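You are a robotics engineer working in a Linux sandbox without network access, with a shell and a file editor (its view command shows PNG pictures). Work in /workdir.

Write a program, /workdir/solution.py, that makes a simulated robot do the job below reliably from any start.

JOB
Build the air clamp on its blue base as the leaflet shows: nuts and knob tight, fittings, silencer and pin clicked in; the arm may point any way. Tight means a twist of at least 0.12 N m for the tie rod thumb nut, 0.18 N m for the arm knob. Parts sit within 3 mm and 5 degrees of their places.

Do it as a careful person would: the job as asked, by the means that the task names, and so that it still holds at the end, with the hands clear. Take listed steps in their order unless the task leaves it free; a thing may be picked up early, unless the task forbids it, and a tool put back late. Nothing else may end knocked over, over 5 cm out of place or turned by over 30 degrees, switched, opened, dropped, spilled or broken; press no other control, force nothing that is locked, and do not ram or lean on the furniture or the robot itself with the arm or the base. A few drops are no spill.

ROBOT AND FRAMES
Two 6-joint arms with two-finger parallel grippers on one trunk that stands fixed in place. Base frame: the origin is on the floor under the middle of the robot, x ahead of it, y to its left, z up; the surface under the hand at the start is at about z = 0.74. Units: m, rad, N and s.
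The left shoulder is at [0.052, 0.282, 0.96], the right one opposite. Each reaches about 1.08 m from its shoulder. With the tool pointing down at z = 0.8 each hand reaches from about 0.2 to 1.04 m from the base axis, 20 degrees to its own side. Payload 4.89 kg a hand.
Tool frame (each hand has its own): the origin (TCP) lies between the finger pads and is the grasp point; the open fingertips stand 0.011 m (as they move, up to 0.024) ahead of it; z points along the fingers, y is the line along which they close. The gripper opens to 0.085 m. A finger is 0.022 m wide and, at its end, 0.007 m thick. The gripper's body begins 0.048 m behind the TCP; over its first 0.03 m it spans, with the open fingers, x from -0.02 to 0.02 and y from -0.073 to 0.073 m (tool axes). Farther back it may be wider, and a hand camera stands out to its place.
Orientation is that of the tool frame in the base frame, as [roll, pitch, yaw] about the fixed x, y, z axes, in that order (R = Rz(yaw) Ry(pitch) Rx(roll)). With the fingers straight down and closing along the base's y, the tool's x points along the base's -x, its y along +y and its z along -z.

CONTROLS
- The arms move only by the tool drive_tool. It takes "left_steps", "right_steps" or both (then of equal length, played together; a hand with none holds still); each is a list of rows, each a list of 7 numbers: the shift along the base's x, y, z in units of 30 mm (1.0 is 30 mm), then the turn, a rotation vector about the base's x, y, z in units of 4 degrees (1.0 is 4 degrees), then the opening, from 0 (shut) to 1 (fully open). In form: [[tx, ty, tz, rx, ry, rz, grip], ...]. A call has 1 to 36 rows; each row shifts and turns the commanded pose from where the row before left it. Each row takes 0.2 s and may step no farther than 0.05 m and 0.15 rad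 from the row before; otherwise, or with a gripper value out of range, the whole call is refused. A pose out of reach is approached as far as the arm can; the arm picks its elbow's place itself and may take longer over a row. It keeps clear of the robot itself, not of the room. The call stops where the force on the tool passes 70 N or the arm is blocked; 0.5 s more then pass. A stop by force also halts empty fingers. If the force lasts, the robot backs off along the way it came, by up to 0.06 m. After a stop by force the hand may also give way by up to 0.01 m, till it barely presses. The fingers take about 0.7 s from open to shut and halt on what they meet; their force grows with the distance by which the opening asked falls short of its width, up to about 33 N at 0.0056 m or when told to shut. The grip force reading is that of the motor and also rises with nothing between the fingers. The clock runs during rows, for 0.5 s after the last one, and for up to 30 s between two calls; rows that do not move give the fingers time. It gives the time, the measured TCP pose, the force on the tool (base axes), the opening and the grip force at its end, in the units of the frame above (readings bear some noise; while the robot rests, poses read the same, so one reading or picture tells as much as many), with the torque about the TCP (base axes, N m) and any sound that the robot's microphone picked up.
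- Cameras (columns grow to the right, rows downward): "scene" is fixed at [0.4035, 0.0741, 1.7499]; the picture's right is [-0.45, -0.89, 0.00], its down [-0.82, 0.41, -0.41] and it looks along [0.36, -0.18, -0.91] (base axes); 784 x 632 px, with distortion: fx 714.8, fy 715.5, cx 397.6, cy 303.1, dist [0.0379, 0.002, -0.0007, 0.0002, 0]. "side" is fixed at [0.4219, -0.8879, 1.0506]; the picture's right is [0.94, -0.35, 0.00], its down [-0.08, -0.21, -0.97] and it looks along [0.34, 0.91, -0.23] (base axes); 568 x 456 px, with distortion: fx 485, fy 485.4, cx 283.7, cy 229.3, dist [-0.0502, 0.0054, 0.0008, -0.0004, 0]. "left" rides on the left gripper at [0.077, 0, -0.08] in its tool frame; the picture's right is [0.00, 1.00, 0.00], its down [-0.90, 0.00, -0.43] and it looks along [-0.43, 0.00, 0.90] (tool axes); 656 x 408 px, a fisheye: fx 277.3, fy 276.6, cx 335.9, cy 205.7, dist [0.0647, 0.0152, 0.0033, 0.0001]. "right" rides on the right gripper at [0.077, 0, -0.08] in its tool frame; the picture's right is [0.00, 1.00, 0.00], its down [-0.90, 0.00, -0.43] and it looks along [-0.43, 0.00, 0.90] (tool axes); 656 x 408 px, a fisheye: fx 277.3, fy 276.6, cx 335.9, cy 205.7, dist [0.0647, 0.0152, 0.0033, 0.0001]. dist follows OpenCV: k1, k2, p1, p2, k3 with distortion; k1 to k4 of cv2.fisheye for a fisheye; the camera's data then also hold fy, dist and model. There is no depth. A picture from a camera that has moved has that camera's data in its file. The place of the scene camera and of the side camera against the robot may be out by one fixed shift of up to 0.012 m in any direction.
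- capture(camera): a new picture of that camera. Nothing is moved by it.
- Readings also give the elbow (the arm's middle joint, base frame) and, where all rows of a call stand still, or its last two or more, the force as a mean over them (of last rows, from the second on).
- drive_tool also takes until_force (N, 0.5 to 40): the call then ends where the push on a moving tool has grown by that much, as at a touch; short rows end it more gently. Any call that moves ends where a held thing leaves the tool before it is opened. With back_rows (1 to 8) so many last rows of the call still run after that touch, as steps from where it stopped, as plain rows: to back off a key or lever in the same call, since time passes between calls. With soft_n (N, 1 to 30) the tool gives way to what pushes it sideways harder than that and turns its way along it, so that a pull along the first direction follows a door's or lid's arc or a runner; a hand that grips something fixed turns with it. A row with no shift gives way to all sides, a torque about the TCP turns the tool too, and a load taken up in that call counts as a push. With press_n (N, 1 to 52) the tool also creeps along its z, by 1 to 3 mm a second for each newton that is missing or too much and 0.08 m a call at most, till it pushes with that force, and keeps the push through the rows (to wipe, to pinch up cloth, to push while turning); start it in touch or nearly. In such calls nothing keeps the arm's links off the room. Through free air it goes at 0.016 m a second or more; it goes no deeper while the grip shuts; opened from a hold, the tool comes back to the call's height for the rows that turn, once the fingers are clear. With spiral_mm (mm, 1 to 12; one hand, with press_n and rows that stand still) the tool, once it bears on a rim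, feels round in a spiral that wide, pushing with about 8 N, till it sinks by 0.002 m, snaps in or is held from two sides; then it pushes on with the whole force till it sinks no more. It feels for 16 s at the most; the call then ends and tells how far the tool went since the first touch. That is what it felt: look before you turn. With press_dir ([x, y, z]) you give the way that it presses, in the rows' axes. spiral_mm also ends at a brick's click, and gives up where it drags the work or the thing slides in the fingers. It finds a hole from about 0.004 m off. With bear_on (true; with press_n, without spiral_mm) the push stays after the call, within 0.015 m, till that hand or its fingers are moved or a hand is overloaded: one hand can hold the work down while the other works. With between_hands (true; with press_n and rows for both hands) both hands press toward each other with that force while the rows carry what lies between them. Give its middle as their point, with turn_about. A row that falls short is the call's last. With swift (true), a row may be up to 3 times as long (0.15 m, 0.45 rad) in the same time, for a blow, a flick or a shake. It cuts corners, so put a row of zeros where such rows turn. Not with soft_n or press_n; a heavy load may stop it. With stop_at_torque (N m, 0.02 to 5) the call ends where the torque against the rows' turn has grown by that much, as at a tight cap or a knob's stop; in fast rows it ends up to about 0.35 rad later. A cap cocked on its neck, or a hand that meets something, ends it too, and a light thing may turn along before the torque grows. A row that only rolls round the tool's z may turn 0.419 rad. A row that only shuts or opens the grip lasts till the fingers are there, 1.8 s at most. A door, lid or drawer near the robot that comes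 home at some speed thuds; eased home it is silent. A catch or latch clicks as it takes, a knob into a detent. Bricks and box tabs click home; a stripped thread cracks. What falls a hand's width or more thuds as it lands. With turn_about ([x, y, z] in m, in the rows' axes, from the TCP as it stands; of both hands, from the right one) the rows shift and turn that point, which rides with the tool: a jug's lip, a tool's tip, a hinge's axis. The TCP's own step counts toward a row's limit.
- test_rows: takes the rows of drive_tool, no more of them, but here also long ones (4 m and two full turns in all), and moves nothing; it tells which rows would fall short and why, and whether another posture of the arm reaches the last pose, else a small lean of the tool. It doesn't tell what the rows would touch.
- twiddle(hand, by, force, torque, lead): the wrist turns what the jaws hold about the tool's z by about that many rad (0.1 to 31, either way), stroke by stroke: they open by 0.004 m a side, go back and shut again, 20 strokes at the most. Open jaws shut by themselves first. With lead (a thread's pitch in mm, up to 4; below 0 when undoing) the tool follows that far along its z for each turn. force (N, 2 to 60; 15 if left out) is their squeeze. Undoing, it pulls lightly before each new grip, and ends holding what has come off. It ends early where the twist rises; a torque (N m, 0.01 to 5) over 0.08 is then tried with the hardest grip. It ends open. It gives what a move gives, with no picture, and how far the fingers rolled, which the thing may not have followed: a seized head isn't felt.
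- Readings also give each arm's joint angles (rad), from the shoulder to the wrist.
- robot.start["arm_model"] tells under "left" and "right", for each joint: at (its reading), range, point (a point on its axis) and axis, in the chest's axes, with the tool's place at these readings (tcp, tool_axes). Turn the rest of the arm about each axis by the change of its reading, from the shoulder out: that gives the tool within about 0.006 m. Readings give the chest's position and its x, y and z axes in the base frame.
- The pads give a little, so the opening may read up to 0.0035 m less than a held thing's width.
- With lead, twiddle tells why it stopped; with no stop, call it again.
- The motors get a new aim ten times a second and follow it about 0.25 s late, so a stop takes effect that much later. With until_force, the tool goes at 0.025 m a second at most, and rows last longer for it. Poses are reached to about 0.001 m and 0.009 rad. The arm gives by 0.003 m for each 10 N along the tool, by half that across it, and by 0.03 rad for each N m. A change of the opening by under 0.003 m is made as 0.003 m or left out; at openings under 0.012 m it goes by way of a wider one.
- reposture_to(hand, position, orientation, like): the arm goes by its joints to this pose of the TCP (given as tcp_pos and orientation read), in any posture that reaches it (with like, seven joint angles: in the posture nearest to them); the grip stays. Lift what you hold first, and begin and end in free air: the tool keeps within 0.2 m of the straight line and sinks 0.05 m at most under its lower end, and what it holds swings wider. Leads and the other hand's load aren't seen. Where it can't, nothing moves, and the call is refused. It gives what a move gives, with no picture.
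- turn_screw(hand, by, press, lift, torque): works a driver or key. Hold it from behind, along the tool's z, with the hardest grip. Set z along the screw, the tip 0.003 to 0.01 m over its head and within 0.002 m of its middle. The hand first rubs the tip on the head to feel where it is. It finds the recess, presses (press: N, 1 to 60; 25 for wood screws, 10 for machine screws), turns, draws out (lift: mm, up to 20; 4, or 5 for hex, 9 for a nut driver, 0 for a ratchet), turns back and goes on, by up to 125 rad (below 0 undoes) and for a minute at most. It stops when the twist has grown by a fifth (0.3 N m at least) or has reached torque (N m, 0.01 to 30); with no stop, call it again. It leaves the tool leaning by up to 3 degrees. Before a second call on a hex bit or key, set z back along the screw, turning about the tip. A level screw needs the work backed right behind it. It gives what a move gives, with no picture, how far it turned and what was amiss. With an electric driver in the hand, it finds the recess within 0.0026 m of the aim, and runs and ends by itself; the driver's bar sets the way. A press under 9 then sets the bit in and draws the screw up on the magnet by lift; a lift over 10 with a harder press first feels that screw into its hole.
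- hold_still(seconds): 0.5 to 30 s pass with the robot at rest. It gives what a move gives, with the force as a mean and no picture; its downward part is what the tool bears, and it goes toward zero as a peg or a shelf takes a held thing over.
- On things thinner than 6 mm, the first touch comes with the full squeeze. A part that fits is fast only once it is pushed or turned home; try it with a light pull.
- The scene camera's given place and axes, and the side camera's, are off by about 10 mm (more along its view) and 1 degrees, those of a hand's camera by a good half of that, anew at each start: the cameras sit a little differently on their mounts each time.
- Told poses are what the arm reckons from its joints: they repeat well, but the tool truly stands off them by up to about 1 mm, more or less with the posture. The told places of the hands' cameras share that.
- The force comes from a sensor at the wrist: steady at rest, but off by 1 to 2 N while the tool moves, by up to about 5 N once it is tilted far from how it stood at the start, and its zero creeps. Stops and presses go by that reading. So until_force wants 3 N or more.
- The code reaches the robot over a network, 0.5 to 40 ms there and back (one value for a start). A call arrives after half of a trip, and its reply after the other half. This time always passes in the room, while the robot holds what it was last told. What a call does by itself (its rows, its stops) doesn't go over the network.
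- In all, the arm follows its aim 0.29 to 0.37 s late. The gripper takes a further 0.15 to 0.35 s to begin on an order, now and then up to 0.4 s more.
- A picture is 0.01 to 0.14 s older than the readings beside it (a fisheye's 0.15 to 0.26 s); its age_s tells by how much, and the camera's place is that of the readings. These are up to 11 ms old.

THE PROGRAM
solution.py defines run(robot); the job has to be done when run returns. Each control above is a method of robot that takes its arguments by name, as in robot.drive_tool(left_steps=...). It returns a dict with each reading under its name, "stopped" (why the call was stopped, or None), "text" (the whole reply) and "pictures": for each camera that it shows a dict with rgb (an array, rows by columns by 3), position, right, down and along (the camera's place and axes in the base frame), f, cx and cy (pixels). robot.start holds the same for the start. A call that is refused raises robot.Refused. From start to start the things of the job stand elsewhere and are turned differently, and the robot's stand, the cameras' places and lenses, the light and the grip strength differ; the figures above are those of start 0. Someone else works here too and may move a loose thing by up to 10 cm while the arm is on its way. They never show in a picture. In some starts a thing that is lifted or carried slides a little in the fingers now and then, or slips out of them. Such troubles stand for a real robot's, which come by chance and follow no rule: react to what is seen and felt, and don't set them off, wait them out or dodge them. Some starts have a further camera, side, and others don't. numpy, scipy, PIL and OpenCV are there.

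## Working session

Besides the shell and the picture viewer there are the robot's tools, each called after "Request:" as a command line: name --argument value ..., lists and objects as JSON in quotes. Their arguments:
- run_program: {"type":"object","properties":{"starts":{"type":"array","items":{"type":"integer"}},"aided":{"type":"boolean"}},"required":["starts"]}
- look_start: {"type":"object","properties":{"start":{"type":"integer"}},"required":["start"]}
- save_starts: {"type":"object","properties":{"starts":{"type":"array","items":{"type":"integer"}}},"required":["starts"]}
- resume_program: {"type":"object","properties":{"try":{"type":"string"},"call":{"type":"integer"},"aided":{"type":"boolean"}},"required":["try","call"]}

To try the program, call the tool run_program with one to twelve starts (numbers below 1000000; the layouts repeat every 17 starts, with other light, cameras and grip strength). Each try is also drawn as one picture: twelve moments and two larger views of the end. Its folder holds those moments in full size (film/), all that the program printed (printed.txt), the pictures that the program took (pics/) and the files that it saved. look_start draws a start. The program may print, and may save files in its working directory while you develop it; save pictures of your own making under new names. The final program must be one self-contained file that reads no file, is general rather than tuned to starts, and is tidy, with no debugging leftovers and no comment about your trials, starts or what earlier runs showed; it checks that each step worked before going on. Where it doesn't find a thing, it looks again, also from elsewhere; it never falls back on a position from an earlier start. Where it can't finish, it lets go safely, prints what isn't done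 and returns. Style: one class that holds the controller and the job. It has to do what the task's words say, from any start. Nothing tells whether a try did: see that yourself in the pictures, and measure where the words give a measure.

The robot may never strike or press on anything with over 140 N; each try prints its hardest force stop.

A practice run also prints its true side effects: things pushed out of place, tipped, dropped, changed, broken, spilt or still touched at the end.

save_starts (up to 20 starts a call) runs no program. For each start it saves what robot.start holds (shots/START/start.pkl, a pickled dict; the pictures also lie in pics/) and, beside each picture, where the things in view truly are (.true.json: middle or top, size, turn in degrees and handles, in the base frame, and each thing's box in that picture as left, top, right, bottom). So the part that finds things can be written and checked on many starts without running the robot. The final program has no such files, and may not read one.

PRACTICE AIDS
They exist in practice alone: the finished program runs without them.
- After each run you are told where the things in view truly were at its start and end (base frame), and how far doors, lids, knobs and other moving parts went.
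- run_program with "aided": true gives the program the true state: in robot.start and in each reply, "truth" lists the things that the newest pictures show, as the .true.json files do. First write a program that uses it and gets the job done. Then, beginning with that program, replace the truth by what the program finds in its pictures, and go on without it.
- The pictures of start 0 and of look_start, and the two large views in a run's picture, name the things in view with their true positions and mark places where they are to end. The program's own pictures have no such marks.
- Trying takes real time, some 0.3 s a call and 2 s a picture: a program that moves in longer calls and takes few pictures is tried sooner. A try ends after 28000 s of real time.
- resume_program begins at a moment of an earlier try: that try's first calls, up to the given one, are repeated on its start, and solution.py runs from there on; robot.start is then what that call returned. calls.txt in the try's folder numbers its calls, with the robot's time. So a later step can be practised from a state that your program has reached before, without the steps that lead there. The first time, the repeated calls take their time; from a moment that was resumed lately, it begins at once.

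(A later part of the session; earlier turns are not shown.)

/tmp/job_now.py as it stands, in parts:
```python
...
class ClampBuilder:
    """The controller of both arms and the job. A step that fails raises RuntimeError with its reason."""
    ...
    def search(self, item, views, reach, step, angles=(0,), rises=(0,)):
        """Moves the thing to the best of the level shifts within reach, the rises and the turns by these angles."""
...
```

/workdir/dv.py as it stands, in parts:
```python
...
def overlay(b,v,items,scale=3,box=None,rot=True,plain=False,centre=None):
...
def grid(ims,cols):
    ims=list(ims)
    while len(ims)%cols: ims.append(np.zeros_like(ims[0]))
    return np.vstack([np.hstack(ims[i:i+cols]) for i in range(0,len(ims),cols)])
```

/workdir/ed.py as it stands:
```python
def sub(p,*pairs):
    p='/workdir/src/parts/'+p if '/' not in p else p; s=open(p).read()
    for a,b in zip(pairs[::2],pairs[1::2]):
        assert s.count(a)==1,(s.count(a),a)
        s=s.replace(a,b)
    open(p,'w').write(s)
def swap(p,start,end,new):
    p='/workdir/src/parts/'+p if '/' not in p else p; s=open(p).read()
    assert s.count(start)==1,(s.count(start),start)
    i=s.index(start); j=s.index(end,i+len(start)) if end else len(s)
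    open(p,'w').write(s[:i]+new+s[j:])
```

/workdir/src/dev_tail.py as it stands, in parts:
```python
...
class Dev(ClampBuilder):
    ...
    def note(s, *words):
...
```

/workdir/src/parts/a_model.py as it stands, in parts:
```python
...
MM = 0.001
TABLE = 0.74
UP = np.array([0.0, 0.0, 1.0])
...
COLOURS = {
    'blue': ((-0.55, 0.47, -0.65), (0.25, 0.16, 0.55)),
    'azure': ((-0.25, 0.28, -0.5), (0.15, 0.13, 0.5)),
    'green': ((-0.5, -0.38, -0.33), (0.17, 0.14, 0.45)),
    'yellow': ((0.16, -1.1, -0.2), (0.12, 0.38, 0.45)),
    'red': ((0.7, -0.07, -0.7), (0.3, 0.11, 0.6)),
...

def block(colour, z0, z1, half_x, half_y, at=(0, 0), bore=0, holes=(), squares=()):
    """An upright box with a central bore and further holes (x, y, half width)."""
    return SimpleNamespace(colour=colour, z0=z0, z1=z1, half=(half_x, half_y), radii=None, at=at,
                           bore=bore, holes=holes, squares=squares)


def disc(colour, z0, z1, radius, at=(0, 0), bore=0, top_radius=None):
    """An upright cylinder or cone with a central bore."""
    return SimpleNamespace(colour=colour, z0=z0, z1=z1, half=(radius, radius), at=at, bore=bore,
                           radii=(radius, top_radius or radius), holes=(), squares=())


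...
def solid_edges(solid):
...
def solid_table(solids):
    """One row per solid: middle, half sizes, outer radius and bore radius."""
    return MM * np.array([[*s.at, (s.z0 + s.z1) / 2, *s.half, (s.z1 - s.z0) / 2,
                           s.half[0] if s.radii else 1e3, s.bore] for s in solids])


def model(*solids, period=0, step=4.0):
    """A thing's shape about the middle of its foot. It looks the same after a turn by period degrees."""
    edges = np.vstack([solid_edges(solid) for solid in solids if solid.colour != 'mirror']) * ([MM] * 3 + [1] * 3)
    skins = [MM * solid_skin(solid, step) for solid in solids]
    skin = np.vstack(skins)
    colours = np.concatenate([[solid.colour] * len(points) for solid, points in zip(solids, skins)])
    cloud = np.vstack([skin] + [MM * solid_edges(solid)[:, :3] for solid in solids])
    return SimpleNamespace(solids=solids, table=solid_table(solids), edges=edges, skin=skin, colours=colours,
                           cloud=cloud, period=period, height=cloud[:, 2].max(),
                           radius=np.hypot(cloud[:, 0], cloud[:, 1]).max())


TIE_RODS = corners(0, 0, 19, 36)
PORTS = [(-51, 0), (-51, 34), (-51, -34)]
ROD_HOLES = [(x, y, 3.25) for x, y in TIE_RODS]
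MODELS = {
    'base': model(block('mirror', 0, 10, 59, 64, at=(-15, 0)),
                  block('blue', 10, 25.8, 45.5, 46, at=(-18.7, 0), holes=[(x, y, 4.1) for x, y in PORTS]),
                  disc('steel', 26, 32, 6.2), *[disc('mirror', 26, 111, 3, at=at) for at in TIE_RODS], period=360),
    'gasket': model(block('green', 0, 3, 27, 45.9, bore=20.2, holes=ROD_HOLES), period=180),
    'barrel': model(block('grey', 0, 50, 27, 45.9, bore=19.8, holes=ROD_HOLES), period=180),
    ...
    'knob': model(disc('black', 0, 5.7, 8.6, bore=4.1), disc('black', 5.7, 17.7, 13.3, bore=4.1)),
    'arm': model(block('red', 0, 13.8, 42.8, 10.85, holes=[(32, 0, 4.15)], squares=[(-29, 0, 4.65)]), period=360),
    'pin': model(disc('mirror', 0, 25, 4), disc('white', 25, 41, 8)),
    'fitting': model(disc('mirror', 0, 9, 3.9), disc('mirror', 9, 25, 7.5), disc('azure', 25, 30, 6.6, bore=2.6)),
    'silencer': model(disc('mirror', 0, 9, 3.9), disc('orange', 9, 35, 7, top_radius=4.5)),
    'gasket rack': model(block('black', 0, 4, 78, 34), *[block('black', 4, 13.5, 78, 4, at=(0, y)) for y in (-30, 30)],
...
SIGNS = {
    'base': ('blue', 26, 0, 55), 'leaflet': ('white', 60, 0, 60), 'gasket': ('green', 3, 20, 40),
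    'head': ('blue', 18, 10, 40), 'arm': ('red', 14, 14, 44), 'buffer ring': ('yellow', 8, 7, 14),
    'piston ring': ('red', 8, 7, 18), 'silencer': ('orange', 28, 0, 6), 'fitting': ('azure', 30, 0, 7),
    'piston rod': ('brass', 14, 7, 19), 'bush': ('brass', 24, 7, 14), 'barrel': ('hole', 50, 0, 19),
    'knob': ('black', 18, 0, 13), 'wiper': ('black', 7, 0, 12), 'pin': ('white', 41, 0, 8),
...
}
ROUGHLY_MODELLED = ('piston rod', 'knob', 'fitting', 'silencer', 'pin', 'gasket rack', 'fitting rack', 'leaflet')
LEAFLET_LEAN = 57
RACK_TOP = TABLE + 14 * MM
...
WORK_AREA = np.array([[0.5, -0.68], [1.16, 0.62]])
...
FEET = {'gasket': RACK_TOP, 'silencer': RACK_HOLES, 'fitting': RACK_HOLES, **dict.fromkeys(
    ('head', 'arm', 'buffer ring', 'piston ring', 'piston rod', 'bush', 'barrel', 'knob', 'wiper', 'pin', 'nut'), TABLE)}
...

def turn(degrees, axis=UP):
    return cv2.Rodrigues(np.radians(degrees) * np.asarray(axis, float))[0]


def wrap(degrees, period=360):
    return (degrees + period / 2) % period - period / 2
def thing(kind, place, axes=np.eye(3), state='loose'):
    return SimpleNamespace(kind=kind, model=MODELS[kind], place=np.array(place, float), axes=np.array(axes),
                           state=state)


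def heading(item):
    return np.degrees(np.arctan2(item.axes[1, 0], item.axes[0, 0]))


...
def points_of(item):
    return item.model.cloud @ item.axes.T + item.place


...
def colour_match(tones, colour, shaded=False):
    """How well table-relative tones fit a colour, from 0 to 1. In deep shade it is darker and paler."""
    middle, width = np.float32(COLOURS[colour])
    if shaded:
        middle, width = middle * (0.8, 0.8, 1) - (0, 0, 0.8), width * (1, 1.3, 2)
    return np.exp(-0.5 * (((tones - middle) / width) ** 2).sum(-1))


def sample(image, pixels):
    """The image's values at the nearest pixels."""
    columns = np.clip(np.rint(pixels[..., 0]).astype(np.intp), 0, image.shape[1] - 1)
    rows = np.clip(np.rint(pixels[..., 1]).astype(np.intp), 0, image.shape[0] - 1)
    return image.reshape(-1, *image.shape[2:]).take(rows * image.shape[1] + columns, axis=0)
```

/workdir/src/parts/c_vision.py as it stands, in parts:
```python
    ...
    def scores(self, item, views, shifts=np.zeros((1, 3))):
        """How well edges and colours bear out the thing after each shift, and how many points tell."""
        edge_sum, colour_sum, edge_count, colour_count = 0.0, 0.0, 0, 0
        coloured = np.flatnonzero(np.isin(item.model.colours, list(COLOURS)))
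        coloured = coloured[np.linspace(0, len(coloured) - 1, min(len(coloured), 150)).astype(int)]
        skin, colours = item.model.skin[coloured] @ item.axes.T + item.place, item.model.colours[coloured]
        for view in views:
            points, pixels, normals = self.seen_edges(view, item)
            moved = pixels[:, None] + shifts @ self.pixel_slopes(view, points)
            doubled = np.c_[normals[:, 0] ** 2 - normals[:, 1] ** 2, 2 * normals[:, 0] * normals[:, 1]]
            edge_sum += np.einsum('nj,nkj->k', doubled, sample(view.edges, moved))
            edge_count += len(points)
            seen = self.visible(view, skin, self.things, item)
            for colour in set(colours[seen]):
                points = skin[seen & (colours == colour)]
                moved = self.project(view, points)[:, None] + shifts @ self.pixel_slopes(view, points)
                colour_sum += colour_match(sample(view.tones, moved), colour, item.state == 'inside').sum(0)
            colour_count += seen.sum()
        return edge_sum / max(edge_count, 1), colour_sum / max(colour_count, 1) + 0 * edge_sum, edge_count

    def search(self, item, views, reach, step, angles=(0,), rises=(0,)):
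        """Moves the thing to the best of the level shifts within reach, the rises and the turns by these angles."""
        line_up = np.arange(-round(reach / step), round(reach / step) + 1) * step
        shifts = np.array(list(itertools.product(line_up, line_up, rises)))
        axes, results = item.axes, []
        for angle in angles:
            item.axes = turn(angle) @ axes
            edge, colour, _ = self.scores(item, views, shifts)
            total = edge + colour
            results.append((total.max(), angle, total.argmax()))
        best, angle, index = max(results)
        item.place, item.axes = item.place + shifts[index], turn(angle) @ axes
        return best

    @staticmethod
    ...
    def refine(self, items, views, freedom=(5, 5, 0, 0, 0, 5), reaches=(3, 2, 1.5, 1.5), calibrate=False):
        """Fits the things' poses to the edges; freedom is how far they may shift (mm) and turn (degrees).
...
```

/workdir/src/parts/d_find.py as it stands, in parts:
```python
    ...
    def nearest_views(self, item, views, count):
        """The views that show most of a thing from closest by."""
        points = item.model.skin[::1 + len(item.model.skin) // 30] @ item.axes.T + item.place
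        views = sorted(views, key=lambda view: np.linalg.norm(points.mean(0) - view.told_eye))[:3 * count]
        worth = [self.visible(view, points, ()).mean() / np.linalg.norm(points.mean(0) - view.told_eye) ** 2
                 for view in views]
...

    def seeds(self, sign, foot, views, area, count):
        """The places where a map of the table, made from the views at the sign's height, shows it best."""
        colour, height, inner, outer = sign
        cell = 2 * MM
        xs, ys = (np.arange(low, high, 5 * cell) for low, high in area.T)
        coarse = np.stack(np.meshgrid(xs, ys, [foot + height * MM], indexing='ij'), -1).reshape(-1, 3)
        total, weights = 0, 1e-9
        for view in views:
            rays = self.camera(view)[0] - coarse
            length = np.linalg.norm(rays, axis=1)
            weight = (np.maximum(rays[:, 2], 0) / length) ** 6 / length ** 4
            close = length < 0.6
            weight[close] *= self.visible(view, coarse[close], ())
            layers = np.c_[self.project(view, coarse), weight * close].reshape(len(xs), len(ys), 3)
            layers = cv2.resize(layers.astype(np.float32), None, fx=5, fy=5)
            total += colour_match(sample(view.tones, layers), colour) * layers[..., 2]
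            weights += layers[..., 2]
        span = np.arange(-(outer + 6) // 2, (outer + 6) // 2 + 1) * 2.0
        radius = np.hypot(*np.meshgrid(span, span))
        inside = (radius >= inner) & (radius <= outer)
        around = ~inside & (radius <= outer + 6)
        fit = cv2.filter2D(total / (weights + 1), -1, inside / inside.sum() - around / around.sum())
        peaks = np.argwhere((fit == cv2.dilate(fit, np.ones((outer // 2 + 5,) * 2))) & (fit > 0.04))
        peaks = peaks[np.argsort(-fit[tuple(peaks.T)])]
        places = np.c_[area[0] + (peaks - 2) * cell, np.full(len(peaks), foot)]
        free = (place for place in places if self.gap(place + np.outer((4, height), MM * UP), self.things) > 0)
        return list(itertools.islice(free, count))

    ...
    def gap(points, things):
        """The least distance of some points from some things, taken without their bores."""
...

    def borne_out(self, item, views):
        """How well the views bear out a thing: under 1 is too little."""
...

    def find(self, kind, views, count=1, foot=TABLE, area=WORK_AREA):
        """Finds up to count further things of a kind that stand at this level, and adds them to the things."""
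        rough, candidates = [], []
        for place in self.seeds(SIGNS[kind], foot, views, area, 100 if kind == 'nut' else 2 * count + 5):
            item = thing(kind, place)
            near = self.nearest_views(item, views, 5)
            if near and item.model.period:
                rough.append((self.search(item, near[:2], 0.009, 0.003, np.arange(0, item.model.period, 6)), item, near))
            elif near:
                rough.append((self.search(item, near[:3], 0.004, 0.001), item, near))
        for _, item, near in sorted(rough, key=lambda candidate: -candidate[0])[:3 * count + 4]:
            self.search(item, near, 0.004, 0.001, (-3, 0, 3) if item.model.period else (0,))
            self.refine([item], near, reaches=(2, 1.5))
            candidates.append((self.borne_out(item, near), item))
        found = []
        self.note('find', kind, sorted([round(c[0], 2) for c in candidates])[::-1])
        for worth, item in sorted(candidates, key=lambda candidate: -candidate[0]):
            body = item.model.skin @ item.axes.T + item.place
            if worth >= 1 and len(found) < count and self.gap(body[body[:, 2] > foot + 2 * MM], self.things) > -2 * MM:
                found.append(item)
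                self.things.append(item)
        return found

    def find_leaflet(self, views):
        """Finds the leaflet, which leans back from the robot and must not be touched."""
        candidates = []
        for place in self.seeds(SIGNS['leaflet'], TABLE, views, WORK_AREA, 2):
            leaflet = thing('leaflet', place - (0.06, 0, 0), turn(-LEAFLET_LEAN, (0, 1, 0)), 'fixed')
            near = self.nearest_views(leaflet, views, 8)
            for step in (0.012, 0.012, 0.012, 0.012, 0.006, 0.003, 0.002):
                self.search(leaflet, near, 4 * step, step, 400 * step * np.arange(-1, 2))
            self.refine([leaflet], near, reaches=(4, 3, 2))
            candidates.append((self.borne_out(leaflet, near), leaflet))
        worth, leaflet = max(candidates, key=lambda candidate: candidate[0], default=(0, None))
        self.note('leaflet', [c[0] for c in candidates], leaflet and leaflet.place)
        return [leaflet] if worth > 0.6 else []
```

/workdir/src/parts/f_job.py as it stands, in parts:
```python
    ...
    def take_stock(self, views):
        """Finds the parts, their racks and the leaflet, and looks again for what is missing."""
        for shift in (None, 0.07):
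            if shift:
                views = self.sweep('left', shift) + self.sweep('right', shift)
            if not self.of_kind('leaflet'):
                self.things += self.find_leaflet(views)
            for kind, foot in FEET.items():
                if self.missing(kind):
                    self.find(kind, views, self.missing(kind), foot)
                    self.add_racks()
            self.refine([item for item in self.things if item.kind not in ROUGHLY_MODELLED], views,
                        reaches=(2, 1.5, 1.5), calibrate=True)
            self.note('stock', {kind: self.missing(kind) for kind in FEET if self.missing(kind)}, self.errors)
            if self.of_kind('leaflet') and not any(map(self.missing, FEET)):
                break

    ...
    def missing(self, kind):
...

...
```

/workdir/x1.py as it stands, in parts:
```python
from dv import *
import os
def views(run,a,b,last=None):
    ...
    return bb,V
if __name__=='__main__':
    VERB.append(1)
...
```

```bash
cd /workdir; python - <<'EOF'
import re,glob,collections
R=collections.defaultdict(list)
for f in sorted(glob.glob('runs/032_start*/log.txt')):
    step=-1; cur=collections.defaultdict(list)
    for l in open(f):
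        if m:=re.search(r'STEP (\d+) (.*?) MB',l): step=int(m.group(1)); kind=m.group(2)
        if m:=re.search(r'\] seated .*? (-?[\d.]+) (-?[\d.]+)$',l): cur[step,kind].append(f"{float(m.group(1)):.0f}:{float(m.group(2)):.1f}")
    for k,v in cur.items(): R[k].append(f[14]+'['+' '.join(v)+']')
for k in sorted(R): print(k,' '.join(R[k]))
EOF
```

```text
(0, 'buffer ring') 1[0:3.0] 2[0:2.2] 3[0:3.0] 4[-1:3.2] 5[2:2.4] 6[1:3.1] 7[-1:3.0] 8[1:2.6]
(1, 'gasket') 1[-1:3.1] 2[-2:3.2] 3[-1:3.2] 4[-2:3.1] 5[-2:3.3] 6[-2:3.1] 8[-1:3.1]
(2, 'barrel') 1[-1:2.0] 2[0:2.8] 3[-1:1.9] 4[1:1.8] 5[-2:3.0] 6[0:1.5] 8[1:1.5]
(3, 'piston rod') 1[-2:1.1] 2[0:0.5 -1:0.3 -1:0.4 -1:0.6] 3[0:1.1] 4[1:1.0] 5[-1:0.6 -1:0.7 3:0.8 -1:1.2] 6[-2:1.0] 8[0:0.6 -2:0.6 3:0.8 0:0.7]
(4, 'piston ring') 1[-2:3.2] 2[-1:2.4] 3[-1:2.8] 4[2:2.5] 5[1:2.2] 6[-1:3.0] 8[-2:2.4]
(5, 'buffer ring') 1[2:2.3] 2[3:2.4 -1:2.5] 3[0:2.8] 4[0:2.9] 5[2:2.3] 6[-2:0.1 37:-0.0 37:-0.0 11:0.1] 8[1:2.6]
(6, 'gasket') 1[-4:0.0 -2:3.0] 2[-2:3.1] 3[-4:0.0 -2:3.0] 4[-2:2.8] 5[-1:3.0] 6[25:-0.0 9:0.3 13:0.3 -3:0.0] 8[-2:3.1]
(7, 'head') 1[0:2.3] 2[-1:2.8] 3[-1:2.5] 4[-2:2.4] 5[-2:2.5] 6[0:0.0 -4:0.2 -4:0.2 -2:0.3] 8[0:2.4]
(8, 'bush') 1[0:2.8] 2[4:2.5 2:1.7] 3[0:2.2] 4[-1:2.2] 5[-1:2.5] 6[45:0.1 -4:-0.2 19:0.1 -4:0.5] 8[0:2.1]
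(9, 'wiper') 1[1:2.4] 2[1:2.4] 3[3:2.3 -3:2.3] 4[0:2.2] 5[3:2.5 2:2.2] 6[20:0.2 49:-0.1 23:0.0 4:0.1] 8[2:2.3]
(10, 'nut') 1[-1:1.2] 2[0:1.8] 3[1:0.7 -1:1.1] 4[0:1.2] 5[0:1.7] 6[-2:1.8] 8[-1:1.4]
(11, 'nut') 1[-1:0.6 1:0.1 7:0.1 -4:0.2] 2[47:0.2 15:0.7 1:0.9] 3[-1:1.1] 4[0:1.0] 5[1:0.8] 6[-1:2.1] 8[48:0.5 44:-0.0 22:0.4 0:1.4]
(12, 'nut') 1[19:-0.3 12:0.0 21:0.1 49:0.1] 2[45:-0.1 48:0.0 -2:1.3] 3[-2:1.1] 4[2:1.1] 6[0:1.9] 8[1:1.7]
(13, 'nut') 1[26:-0.0 34:0.1 17:0.7 44:-0.1] 2[0:1.2] 3[10:0.9 -4:1.3] 4[-2:1.6] 6[-1:1.7] 8[-4:0.3 -4:0.3 -4:1.1]
(14, 'arm') 1[-3:0.2 -4:0.3 4:0.3 -4:0.4] 2[-4:1.7] 3[-4:1.8] 4[-4:2.0]
(15, 'knob') 2[-3:1.6] 3[1:1.4] 4[0:1.6]
(16, 'silencer') 2[1:2.2] 3[-3:1.8] 4[8:1.1 11:0.8 1:0.2 -4:0.5]
(17, 'fitting') 2[-1:1.6] 3[-3:1.3] 4[0:1.4]
(18, 'fitting') 2[1:1.4] 3[-2:1.3] 4[0:1.4]
(19, 'pin') 2[-4:1.1] 3[-2:0.6 0:1.2] 4[-2:0.1 -2:1.3]
```

```bash
cd /workdir; cp -r src/parts src/parts_v032; cat > x3.py <<'EOF'
from x1 import *
ims=[]
b,V=views('035_start11',140,156); print([v.n for v in V])
for v in V[-3:]:
    for c in ([.77,-.26,.745],):
        ims.append(overlay(b,v,[b.things[0]],5,(700,450),plain=True,centre=np.array(c)))
b,V=views('035_start13',90,104); print([v.n for v in V])
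for v in V[-3:]:
    ims.append(overlay(b,v,[b.things[0]],5,(700,450),plain=True,centre=np.array([.724,-.29,.76])))
cv2.imwrite('v/a.png',grid(ims,3))
EOF
python x3.py
```

```text
[141, 148, 150, 152, 154]
[92, 99, 101, 103]
```

View /workdir/v/a.png

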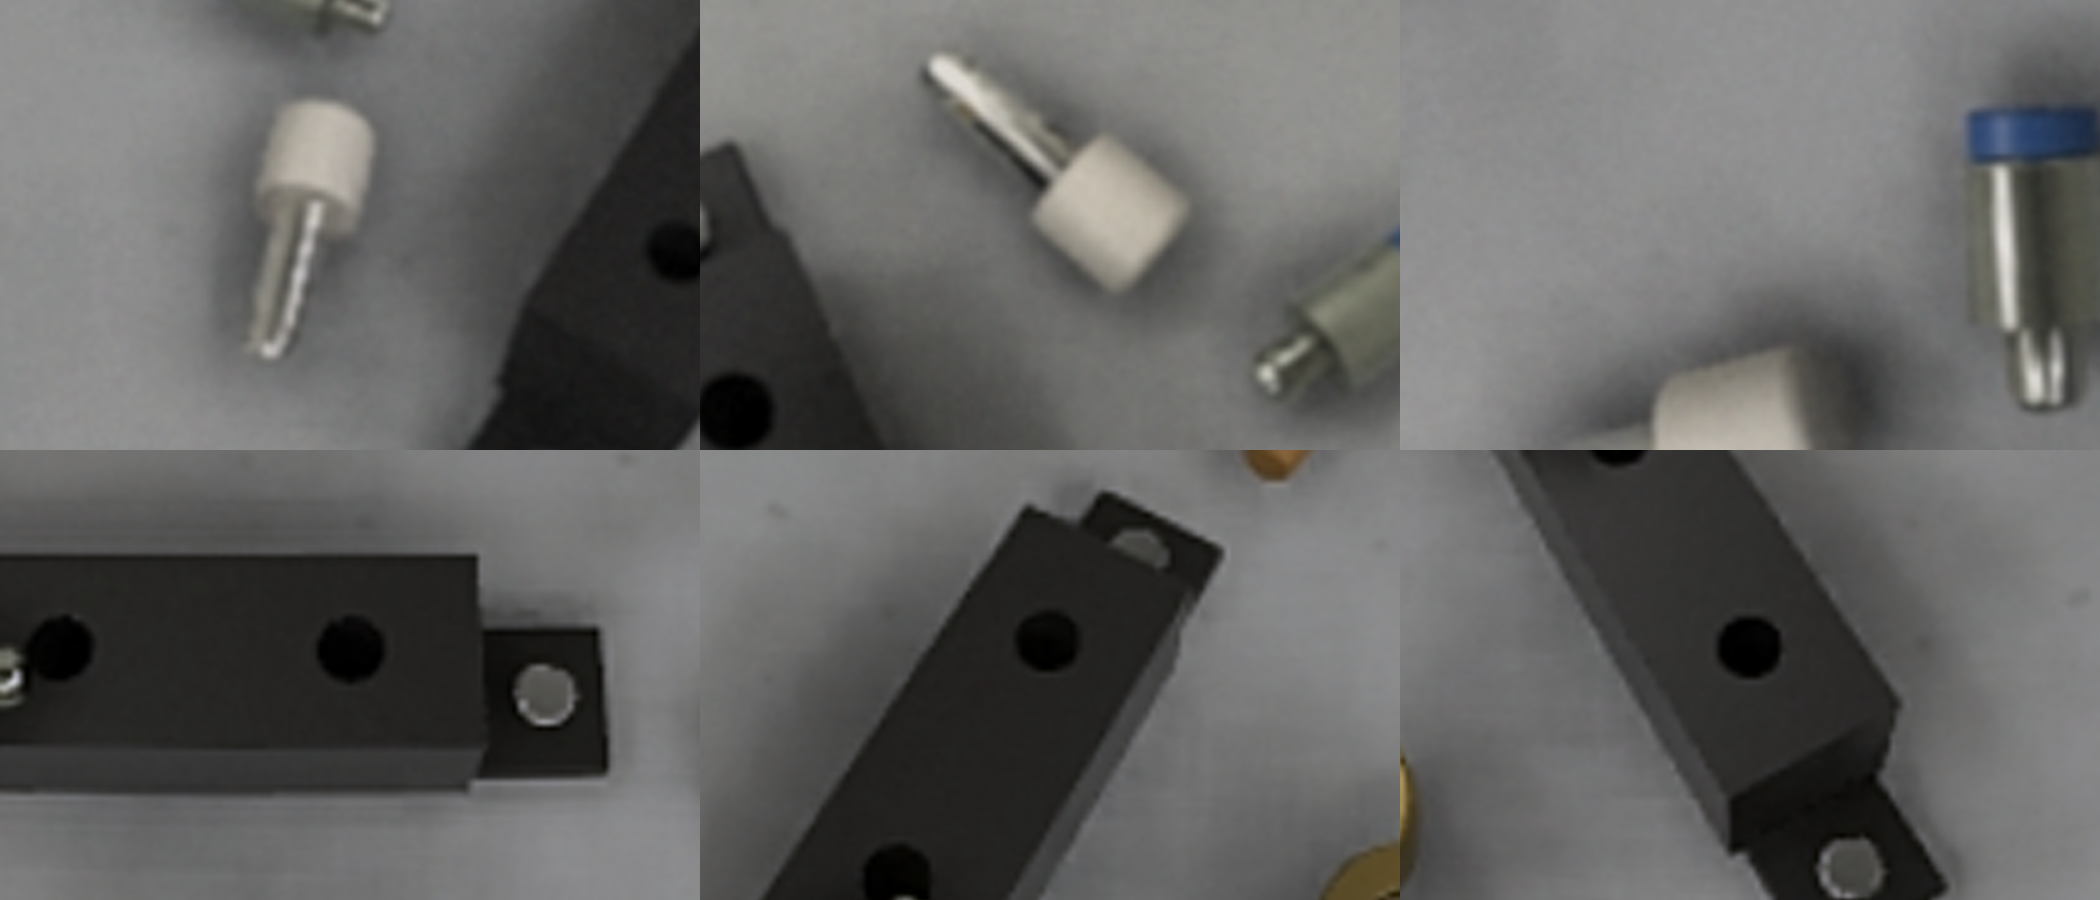

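```bash
cd /workdir; python - <<'EOF'
from ed import *
sub('a_model.py',
'''    cloud = np.vstack([skin] + [MM * solid_edges(solid)[:, :3] for solid in solids])
    return SimpleNamespace(solids=solids, table=solid_table(solids), edges=edges, skin=skin, colours=colours,
                           cloud=cloud, period=period, height=cloud[:, 2].max(),
                           radius=np.hypot(cloud[:, 0], cloud[:, 1]).max())
''','''    cloud = np.vstack([skin] + [MM * solid_edges(solid)[:, :3] for solid in solids])
    coloured = np.flatnonzero(np.isin(colours, list(COLOURS)))
    coloured = coloured[np.linspace(0, len(coloured) - 1, min(len(coloured), 150)).astype(int)]
    lying = min(range(60, 121), key=lambda tip: ((skin.mean(0) - cloud) @ turn(tip, (0, 1, 0))[2]).max())
    return SimpleNamespace(solids=solids, table=solid_table(solids), edges=edges, skin=skin[coloured],
                           colours=colours[coloured], cloud=cloud, period=period, height=cloud[:, 2].max(),
                           radius=np.hypot(cloud[:, 0], cloud[:, 1]).max(), middle=skin[coloured].mean(0) * UP,
                           lying=lying)
''',
'''    """A thing's shape about the middle of its foot. It looks the same after a turn by period degrees."""
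''','''    """A thing's shape about the middle of its foot. It looks the same after a turn by period degrees (0: round).

    The cloud covers all of it, the skin what has a known colour. Fallen over, it is tipped by lying degrees.
    """
''',
'''def turn(degrees, axis=UP):
    return cv2.Rodrigues(np.radians(degrees) * np.asarray(axis, float))[0]


''','',
'''def block(colour''','''def turn(degrees, axis=UP):
    return cv2.Rodrigues(np.radians(degrees) * np.asarray(axis, float))[0]


def block(colour''',
'''squares=[(-29, 0, 4.65)]), period=360),''','''squares=[(-29, 0, 4.65)]),
                 block('label', 13.5, 13.9, 12, 7.5, at=(3, 0)), period=360),''',
"""model(disc('mirror', 0, 25, 4), disc('white', 25, 41, 8))""","""model(disc('steel', 0, 25, 4), disc('white', 25, 41, 8))""",
"""model(disc('mirror', 0, 9, 3.9), disc('mirror', 9, 25, 7.5), disc('azure', 25, 30, 6.6, bore=2.6))""","""model(disc('steel', 0, 9, 3.9), disc('steel', 9, 25, 7.5), disc('azure', 25, 30, 6.6, bore=2.6))""",
"""model(disc('mirror', 0, 9, 3.9), disc('orange'""","""model(disc('steel', 0, 9, 3.9), disc('orange'""",
'''def heading(item):''','''def resting(kind, spot, tip=0):
    """A thing on a surface with its middle over a spot, tipped over by an angle so that its foot points ahead."""
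    item = thing(kind, np.zeros(3), turn(-tip, (0, 1, 0)))
    item.place = spot - np.r_[(item.axes @ item.model.middle)[:2], points_of(item)[:, 2].min()]
    return item


def middle_of(item):
    return item.place + item.axes @ item.model.middle


def heading(item):''',
'''ROUGHLY_MODELLED''','''ONE_WAY_UP = ('bush', 'knob', 'pin', 'fitting', 'silencer', 'arm', 'piston rod')
ROUGHLY_MODELLED''')
sub('c_vision.py',
'''        coloured = np.flatnonzero(np.isin(item.model.colours, list(COLOURS)))
        coloured = coloured[np.linspace(0, len(coloured) - 1, min(len(coloured), 150)).astype(int)]
        skin, colours = item.model.skin[coloured] @ item.axes.T + item.place, item.model.colours[coloured]
''','''        skin, colours = item.model.skin @ item.axes.T + item.place, item.model.colours
''',
'''        axes, results = item.axes, []
        for angle in angles:
            item.axes = turn(angle) @ axes
            edge, colour, _ = self.scores(item, views, shifts)
            total = edge + colour
            results.append((total.max(), angle, total.argmax()))
        best, angle, index = max(results)
        item.place, item.axes = item.place + shifts[index], turn(angle) @ axes
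        return best
''','''        middle, results = middle_of(item), []
        for axes in [turn(angle) @ item.axes for angle in angles]:
            item.place, item.axes = middle - axes @ item.model.middle, axes
            edge, colour, _ = self.scores(item, views, shifts)
            results.append(((edge + colour).max(), item.place + shifts[(edge + colour).argmax()], axes))
        best, item.place, item.axes = max(results, key=lambda result: result[0])
        return best
''')
sub('d_find.py',
'''            total += colour_match(sample(view.tones, layers), colour) * layers[..., 2]
''','''            total += layers[..., 2] * (colour_match(sample(view.tones, layers), colour) if colour
                                       else np.linalg.norm(sample(view.edges, layers), axis=2))
''',
'''shows it best."""''','''shows it best.

        A sign without a colour is any cluster of edges.
        """''')
swap('d_find.py','    def find(self, kind','    def find_leaflet','''    def candidates(self, kind, views, count, level, area, tip=0):
        """Fits a kind of thing, tipped by an angle, to the places on a level that show its sign.

        Gives the best fits, each with the views that tell most about it.
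        """
        sign, period, rough = SIGNS[kind], MODELS[kind].period, []
        if tip:
            sign = (None if kind == 'nut' else sign[0], middle_of(resting(kind, np.zeros(3), tip))[2] / MM, 0, 8)
            period = period if tip == 180 else 360 if kind in ONE_WAY_UP else 180
        for spot in self.seeds(sign, level, views, area, 2 * count + 5 if kind != 'nut' else 30 if tip else 100):
            item = resting(kind, spot, tip)
            near = self.nearest_views(item, views, 5)
            if near and period:
                reach, step = (0.032, 0.004) if MODELS[kind].period else (0.008, 0.002)
                self.search(item, near[:2], reach, step, np.arange(0, period, 10) - period / 2)
                rough.append((self.search(item, near[:3], 0.006, 0.002, (-6, -3, 0, 3, 6)), item, near))
            elif near:
                rough.append((self.search(item, near[:3], 0.005, 0.001), item, near))
        for _, item, near in sorted(rough, key=lambda candidate: -candidate[0])[:3 * count + 2]:
            self.search(item, near, 0.003, 0.001, (-2, 0, 2) if period else (0,))
            self.refine([item], near, reaches=(2, 1.5))
            yield item, near

    def has_room(self, item):
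        """Whether a thing stands clear of all known things."""
        body = item.model.skin @ item.axes.T + item.place
        return self.gap(body[body[:, 2] > body[:, 2].min() + MM], self.things) > -3 * MM

    def find(self, kind, views, count):
        """Adds up to count further things of a kind that stand as they were laid out."""
        fits = [(self.borne_out(item, near), item) for item, near in self.candidates(kind, views, count, FEET[kind], WORK_AREA)]
        self.note('find', kind, sorted([round(c[0], 2) for c in fits])[::-1])
        for worth, item in sorted(fits, key=lambda fit: -fit[0]):
            if worth >= 1.2 and count and self.has_room(item):
                self.things.append(item)
                count -= 1

    def find_fallen(self, kind, views, area):
        """The best fit of a part that may stand, lie or lean, on the table or on something low; or None."""
        tips = [0] + [MODELS[kind].lying] * (not MODELS[kind].period) + [180] * (kind in ONE_WAY_UP)
        fits = []
        for level, tip in itertools.product((TABLE, RACK_TOP, TABLE + 0.028), tips):
            for item, near in self.candidates(kind, views, 1, level, area, tip):
                if level == TABLE:
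                    fits.append((self.borne_out(item, near), thing(kind, item.place, item.axes)))
                self.search(item, near, 0.002, 0.001, rises=MM * np.arange(-8, 9, 2))
                self.refine([item], near, freedom=(5, 5, 5, 8, 8, 5), reaches=(4, 3, 2, 1.5))
                low = points_of(item)[:, 2].min() - TABLE
                if abs(low) < 3 * MM or (low > 0 and self.gap(points_of(item), self.things) < 4 * MM):
                    fits.append((0.9 * self.borne_out(item, near), item))
        fits = sorted((fit for fit in fits if self.has_room(fit[1])), key=lambda fit: -fit[0])
        self.note('fallen', kind, [(round(w, 2), middle_of(i), round(np.degrees(np.arccos(i.axes[2, 2].clip(-1, 1))))) for w, i in fits[:4]])
        return fits[0][1] if fits and fits[0][0] >= 1.2 else None

''')
sub('f_job.py',"self.find(kind, views, self.missing(kind), foot)","self.find(kind, views, self.missing(kind))","for kind, foot in FEET.items():","for kind in FEET:")
EOF
cat > x4.py <<'EOF'
from x1 import *
import re
J.ClampBuilder.note=lambda s,*w: setattr(s,'last',w)
def cases(starts,kinds=None):
    for s in starts:
        L=open(f'runs/035_start{s}/log.txt').read()
        for k,a,c,x,y in re.findall(r'GLANCES (.*?) (\d+) (\d+) (\S+) (\S+)',L):
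            if kinds and k not in kinds: continue
            b,V=views(f'035_start{s}',int(a)+1,int(c)); yield s,k,b,V,np.array([float(x),float(y)])/1000
if __name__=='__main__':
    ims=[]
    for s,k,b,V,spot in cases(eval(sys.argv[1]),sys.argv[2].split(',') if len(sys.argv)>2 else None):
        t=time.time(); it=b.find_fallen(k,V,spot+np.array([[-.16],[.16]]))
        print(s,k,f'{time.time()-t:.0f}s',' | '.join(f'{w:.2f} {(m*1000).round().astype(int)} {tip}' for w,m,tip in b.last[2]),flush=True)
        if it:
            for v in b.nearest_views(it,V,2): 
                im=overlay(b,v,[it],4,(230,230)); cv2.putText(im,f'{s} {k}',(3,12),0,.45,(0,0,255),1); ims.append(im)
    cv2.imwrite(sys.argv[3] if len(sys.argv)>3 else 'v/a.png',grid(ims,8))
EOF
(python x4.py "[9,11,12]" fitting,silencer,pin v/a.png > /tmp/o1 &  python x4.py "[13,15,16]" fitting,silencer,pin v/b.png > /tmp/o2; wait); cat /tmp/o1 /tmp/o2 | sed 's/  */ /g'; python -c "
import cv2,numpy as np; cv2.imwrite('v/a.png',np.vstack([cv2.imread('v/a.png'),cv2.imread('v/b.png')]))"
```

```text
9 fitting 2s 1.04 [ 770 -202 748] 93 | 0.66 [ 769 -202 748] 90 | 0.52 [ 770 -202 749] 79 | 0.26 [ 756 -207 777] 80
9 silencer 2s 1.13 [ 808 -372 746] 95 | 0.99 [ 807 -372 749] 87 | 0.50 [ 798 -370 759] 2 | 0.50 [ 800 -371 760] 0
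9 pin 5s 0.55 [671 -94 764] 83 | 0.47 [712 33 753] 81 | 0.33 [ 663 -137 750] 74 | 0.31 [674 -66 748] 180
9 fitting 2s 1.71 [ 724 -250 789] 1 | 1.47 [ 770 -202 748] 90 | 1.29 [ 769 -202 748] 92 | 0.46 [ 768 -204 752] 87
11 fitting 2s 1.37 [ 812 -291 747] 90 | 1.21 [ 812 -291 747] 90 | 0.49 [ 682 -149 767] 0 | 0.39 [ 685 -155 759] 172
11 silencer 1s 0.33 [ 737 -498 746] 95 | 0.23 [ 721 -481 763] 4 | 0.19 [ 721 -491 755] 180 | 0.10 [ 721 -488 760] 0
11 pin 5s 0.98 [ 778 -263 747] 92 | 0.83 [ 778 -263 749] 81 | 0.79 [ 778 -263 747] 84 | 0.70 [ 615 -120 764] 81
11 fitting 3s 1.50 [ 758 -289 748] 90 | 1.18 [ 821 -338 747] 90 | 1.15 [ 758 -289 748] 85 | 1.01 [ 821 -338 747] 90
12 fitting 2s 1.12 [ 796 -445 748] 90 | 0.94 [ 795 -445 749] 91 | 0.23 [ 801 -446 743] 180 | 0.19 [ 800 -446 744] 176
12 silencer 1s 0.59 [ 741 -424 776] 86 | 0.38 [ 728 -424 785] 2
12 pin 5s 0.62 [ 666 -324 748] 180 | 0.58 [ 667 -324 748] 179 | 0.57 [ 666 -324 748] 179 | 0.56 [ 705 -213 767] 79
13 fitting 1s 1.35 [ 717 -220 778] 88 | 0.00 [ 726 -211 768] 178 | -0.03 [ 746 -193 742] 180
13 silencer 4s 0.65 [ 709 -352 761] 4 | 0.62 [ 725 -358 746] 95 | 0.59 [ 709 -353 760] 0 | 0.52 [ 658 -278 762] 89
13 pin 6s 1.62 [ 949 -247 773] 0 | 1.55 [ 949 -247 773] 1 | 1.55 [ 949 -247 773] 1 | 0.63 [776 -99 763] 81
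15 fitting 0s 
15 silencer 2s 0.39 [ 792 -123 766] 176 | 0.26 [ 607 -347 760] 0 | 0.21 [ 607 -347 761] 4 | 0.20 [ 605 -342 754] 176
15 pin 4s 1.02 [ 635 -197 753] 78 | 1.02 [ 635 -197 753] 78 | 0.95 [ 634 -195 749] 81 | 0.95 [ 634 -195 749] 81
16 fitting 2s 1.24 [ 773 -276 748] 90 | 1.17 [ 773 -276 748] 91 | 1.15 [ 773 -276 748] 91 | 0.23 [ 760 -287 767] 0
16 silencer 1s 2.38 [ 723 -440 782] 0 | 0.46 [ 731 -451 775] 92 | 0.00 [ 743 -459 746] 95
16 pin 5s 1.12 [ 854 -353 747] 91 | 1.04 [ 854 -353 748] 88 | 0.99 [ 854 -352 749] 81 | 0.52 [ 706 -254 755] 84
16 fitting 1s 1.06 [ 773 -276 747] 90 | 0.92 [ 773 -276 747] 91 | 0.92 [ 773 -276 747] 90 | 0.26 [ 760 -289 767] 0
```

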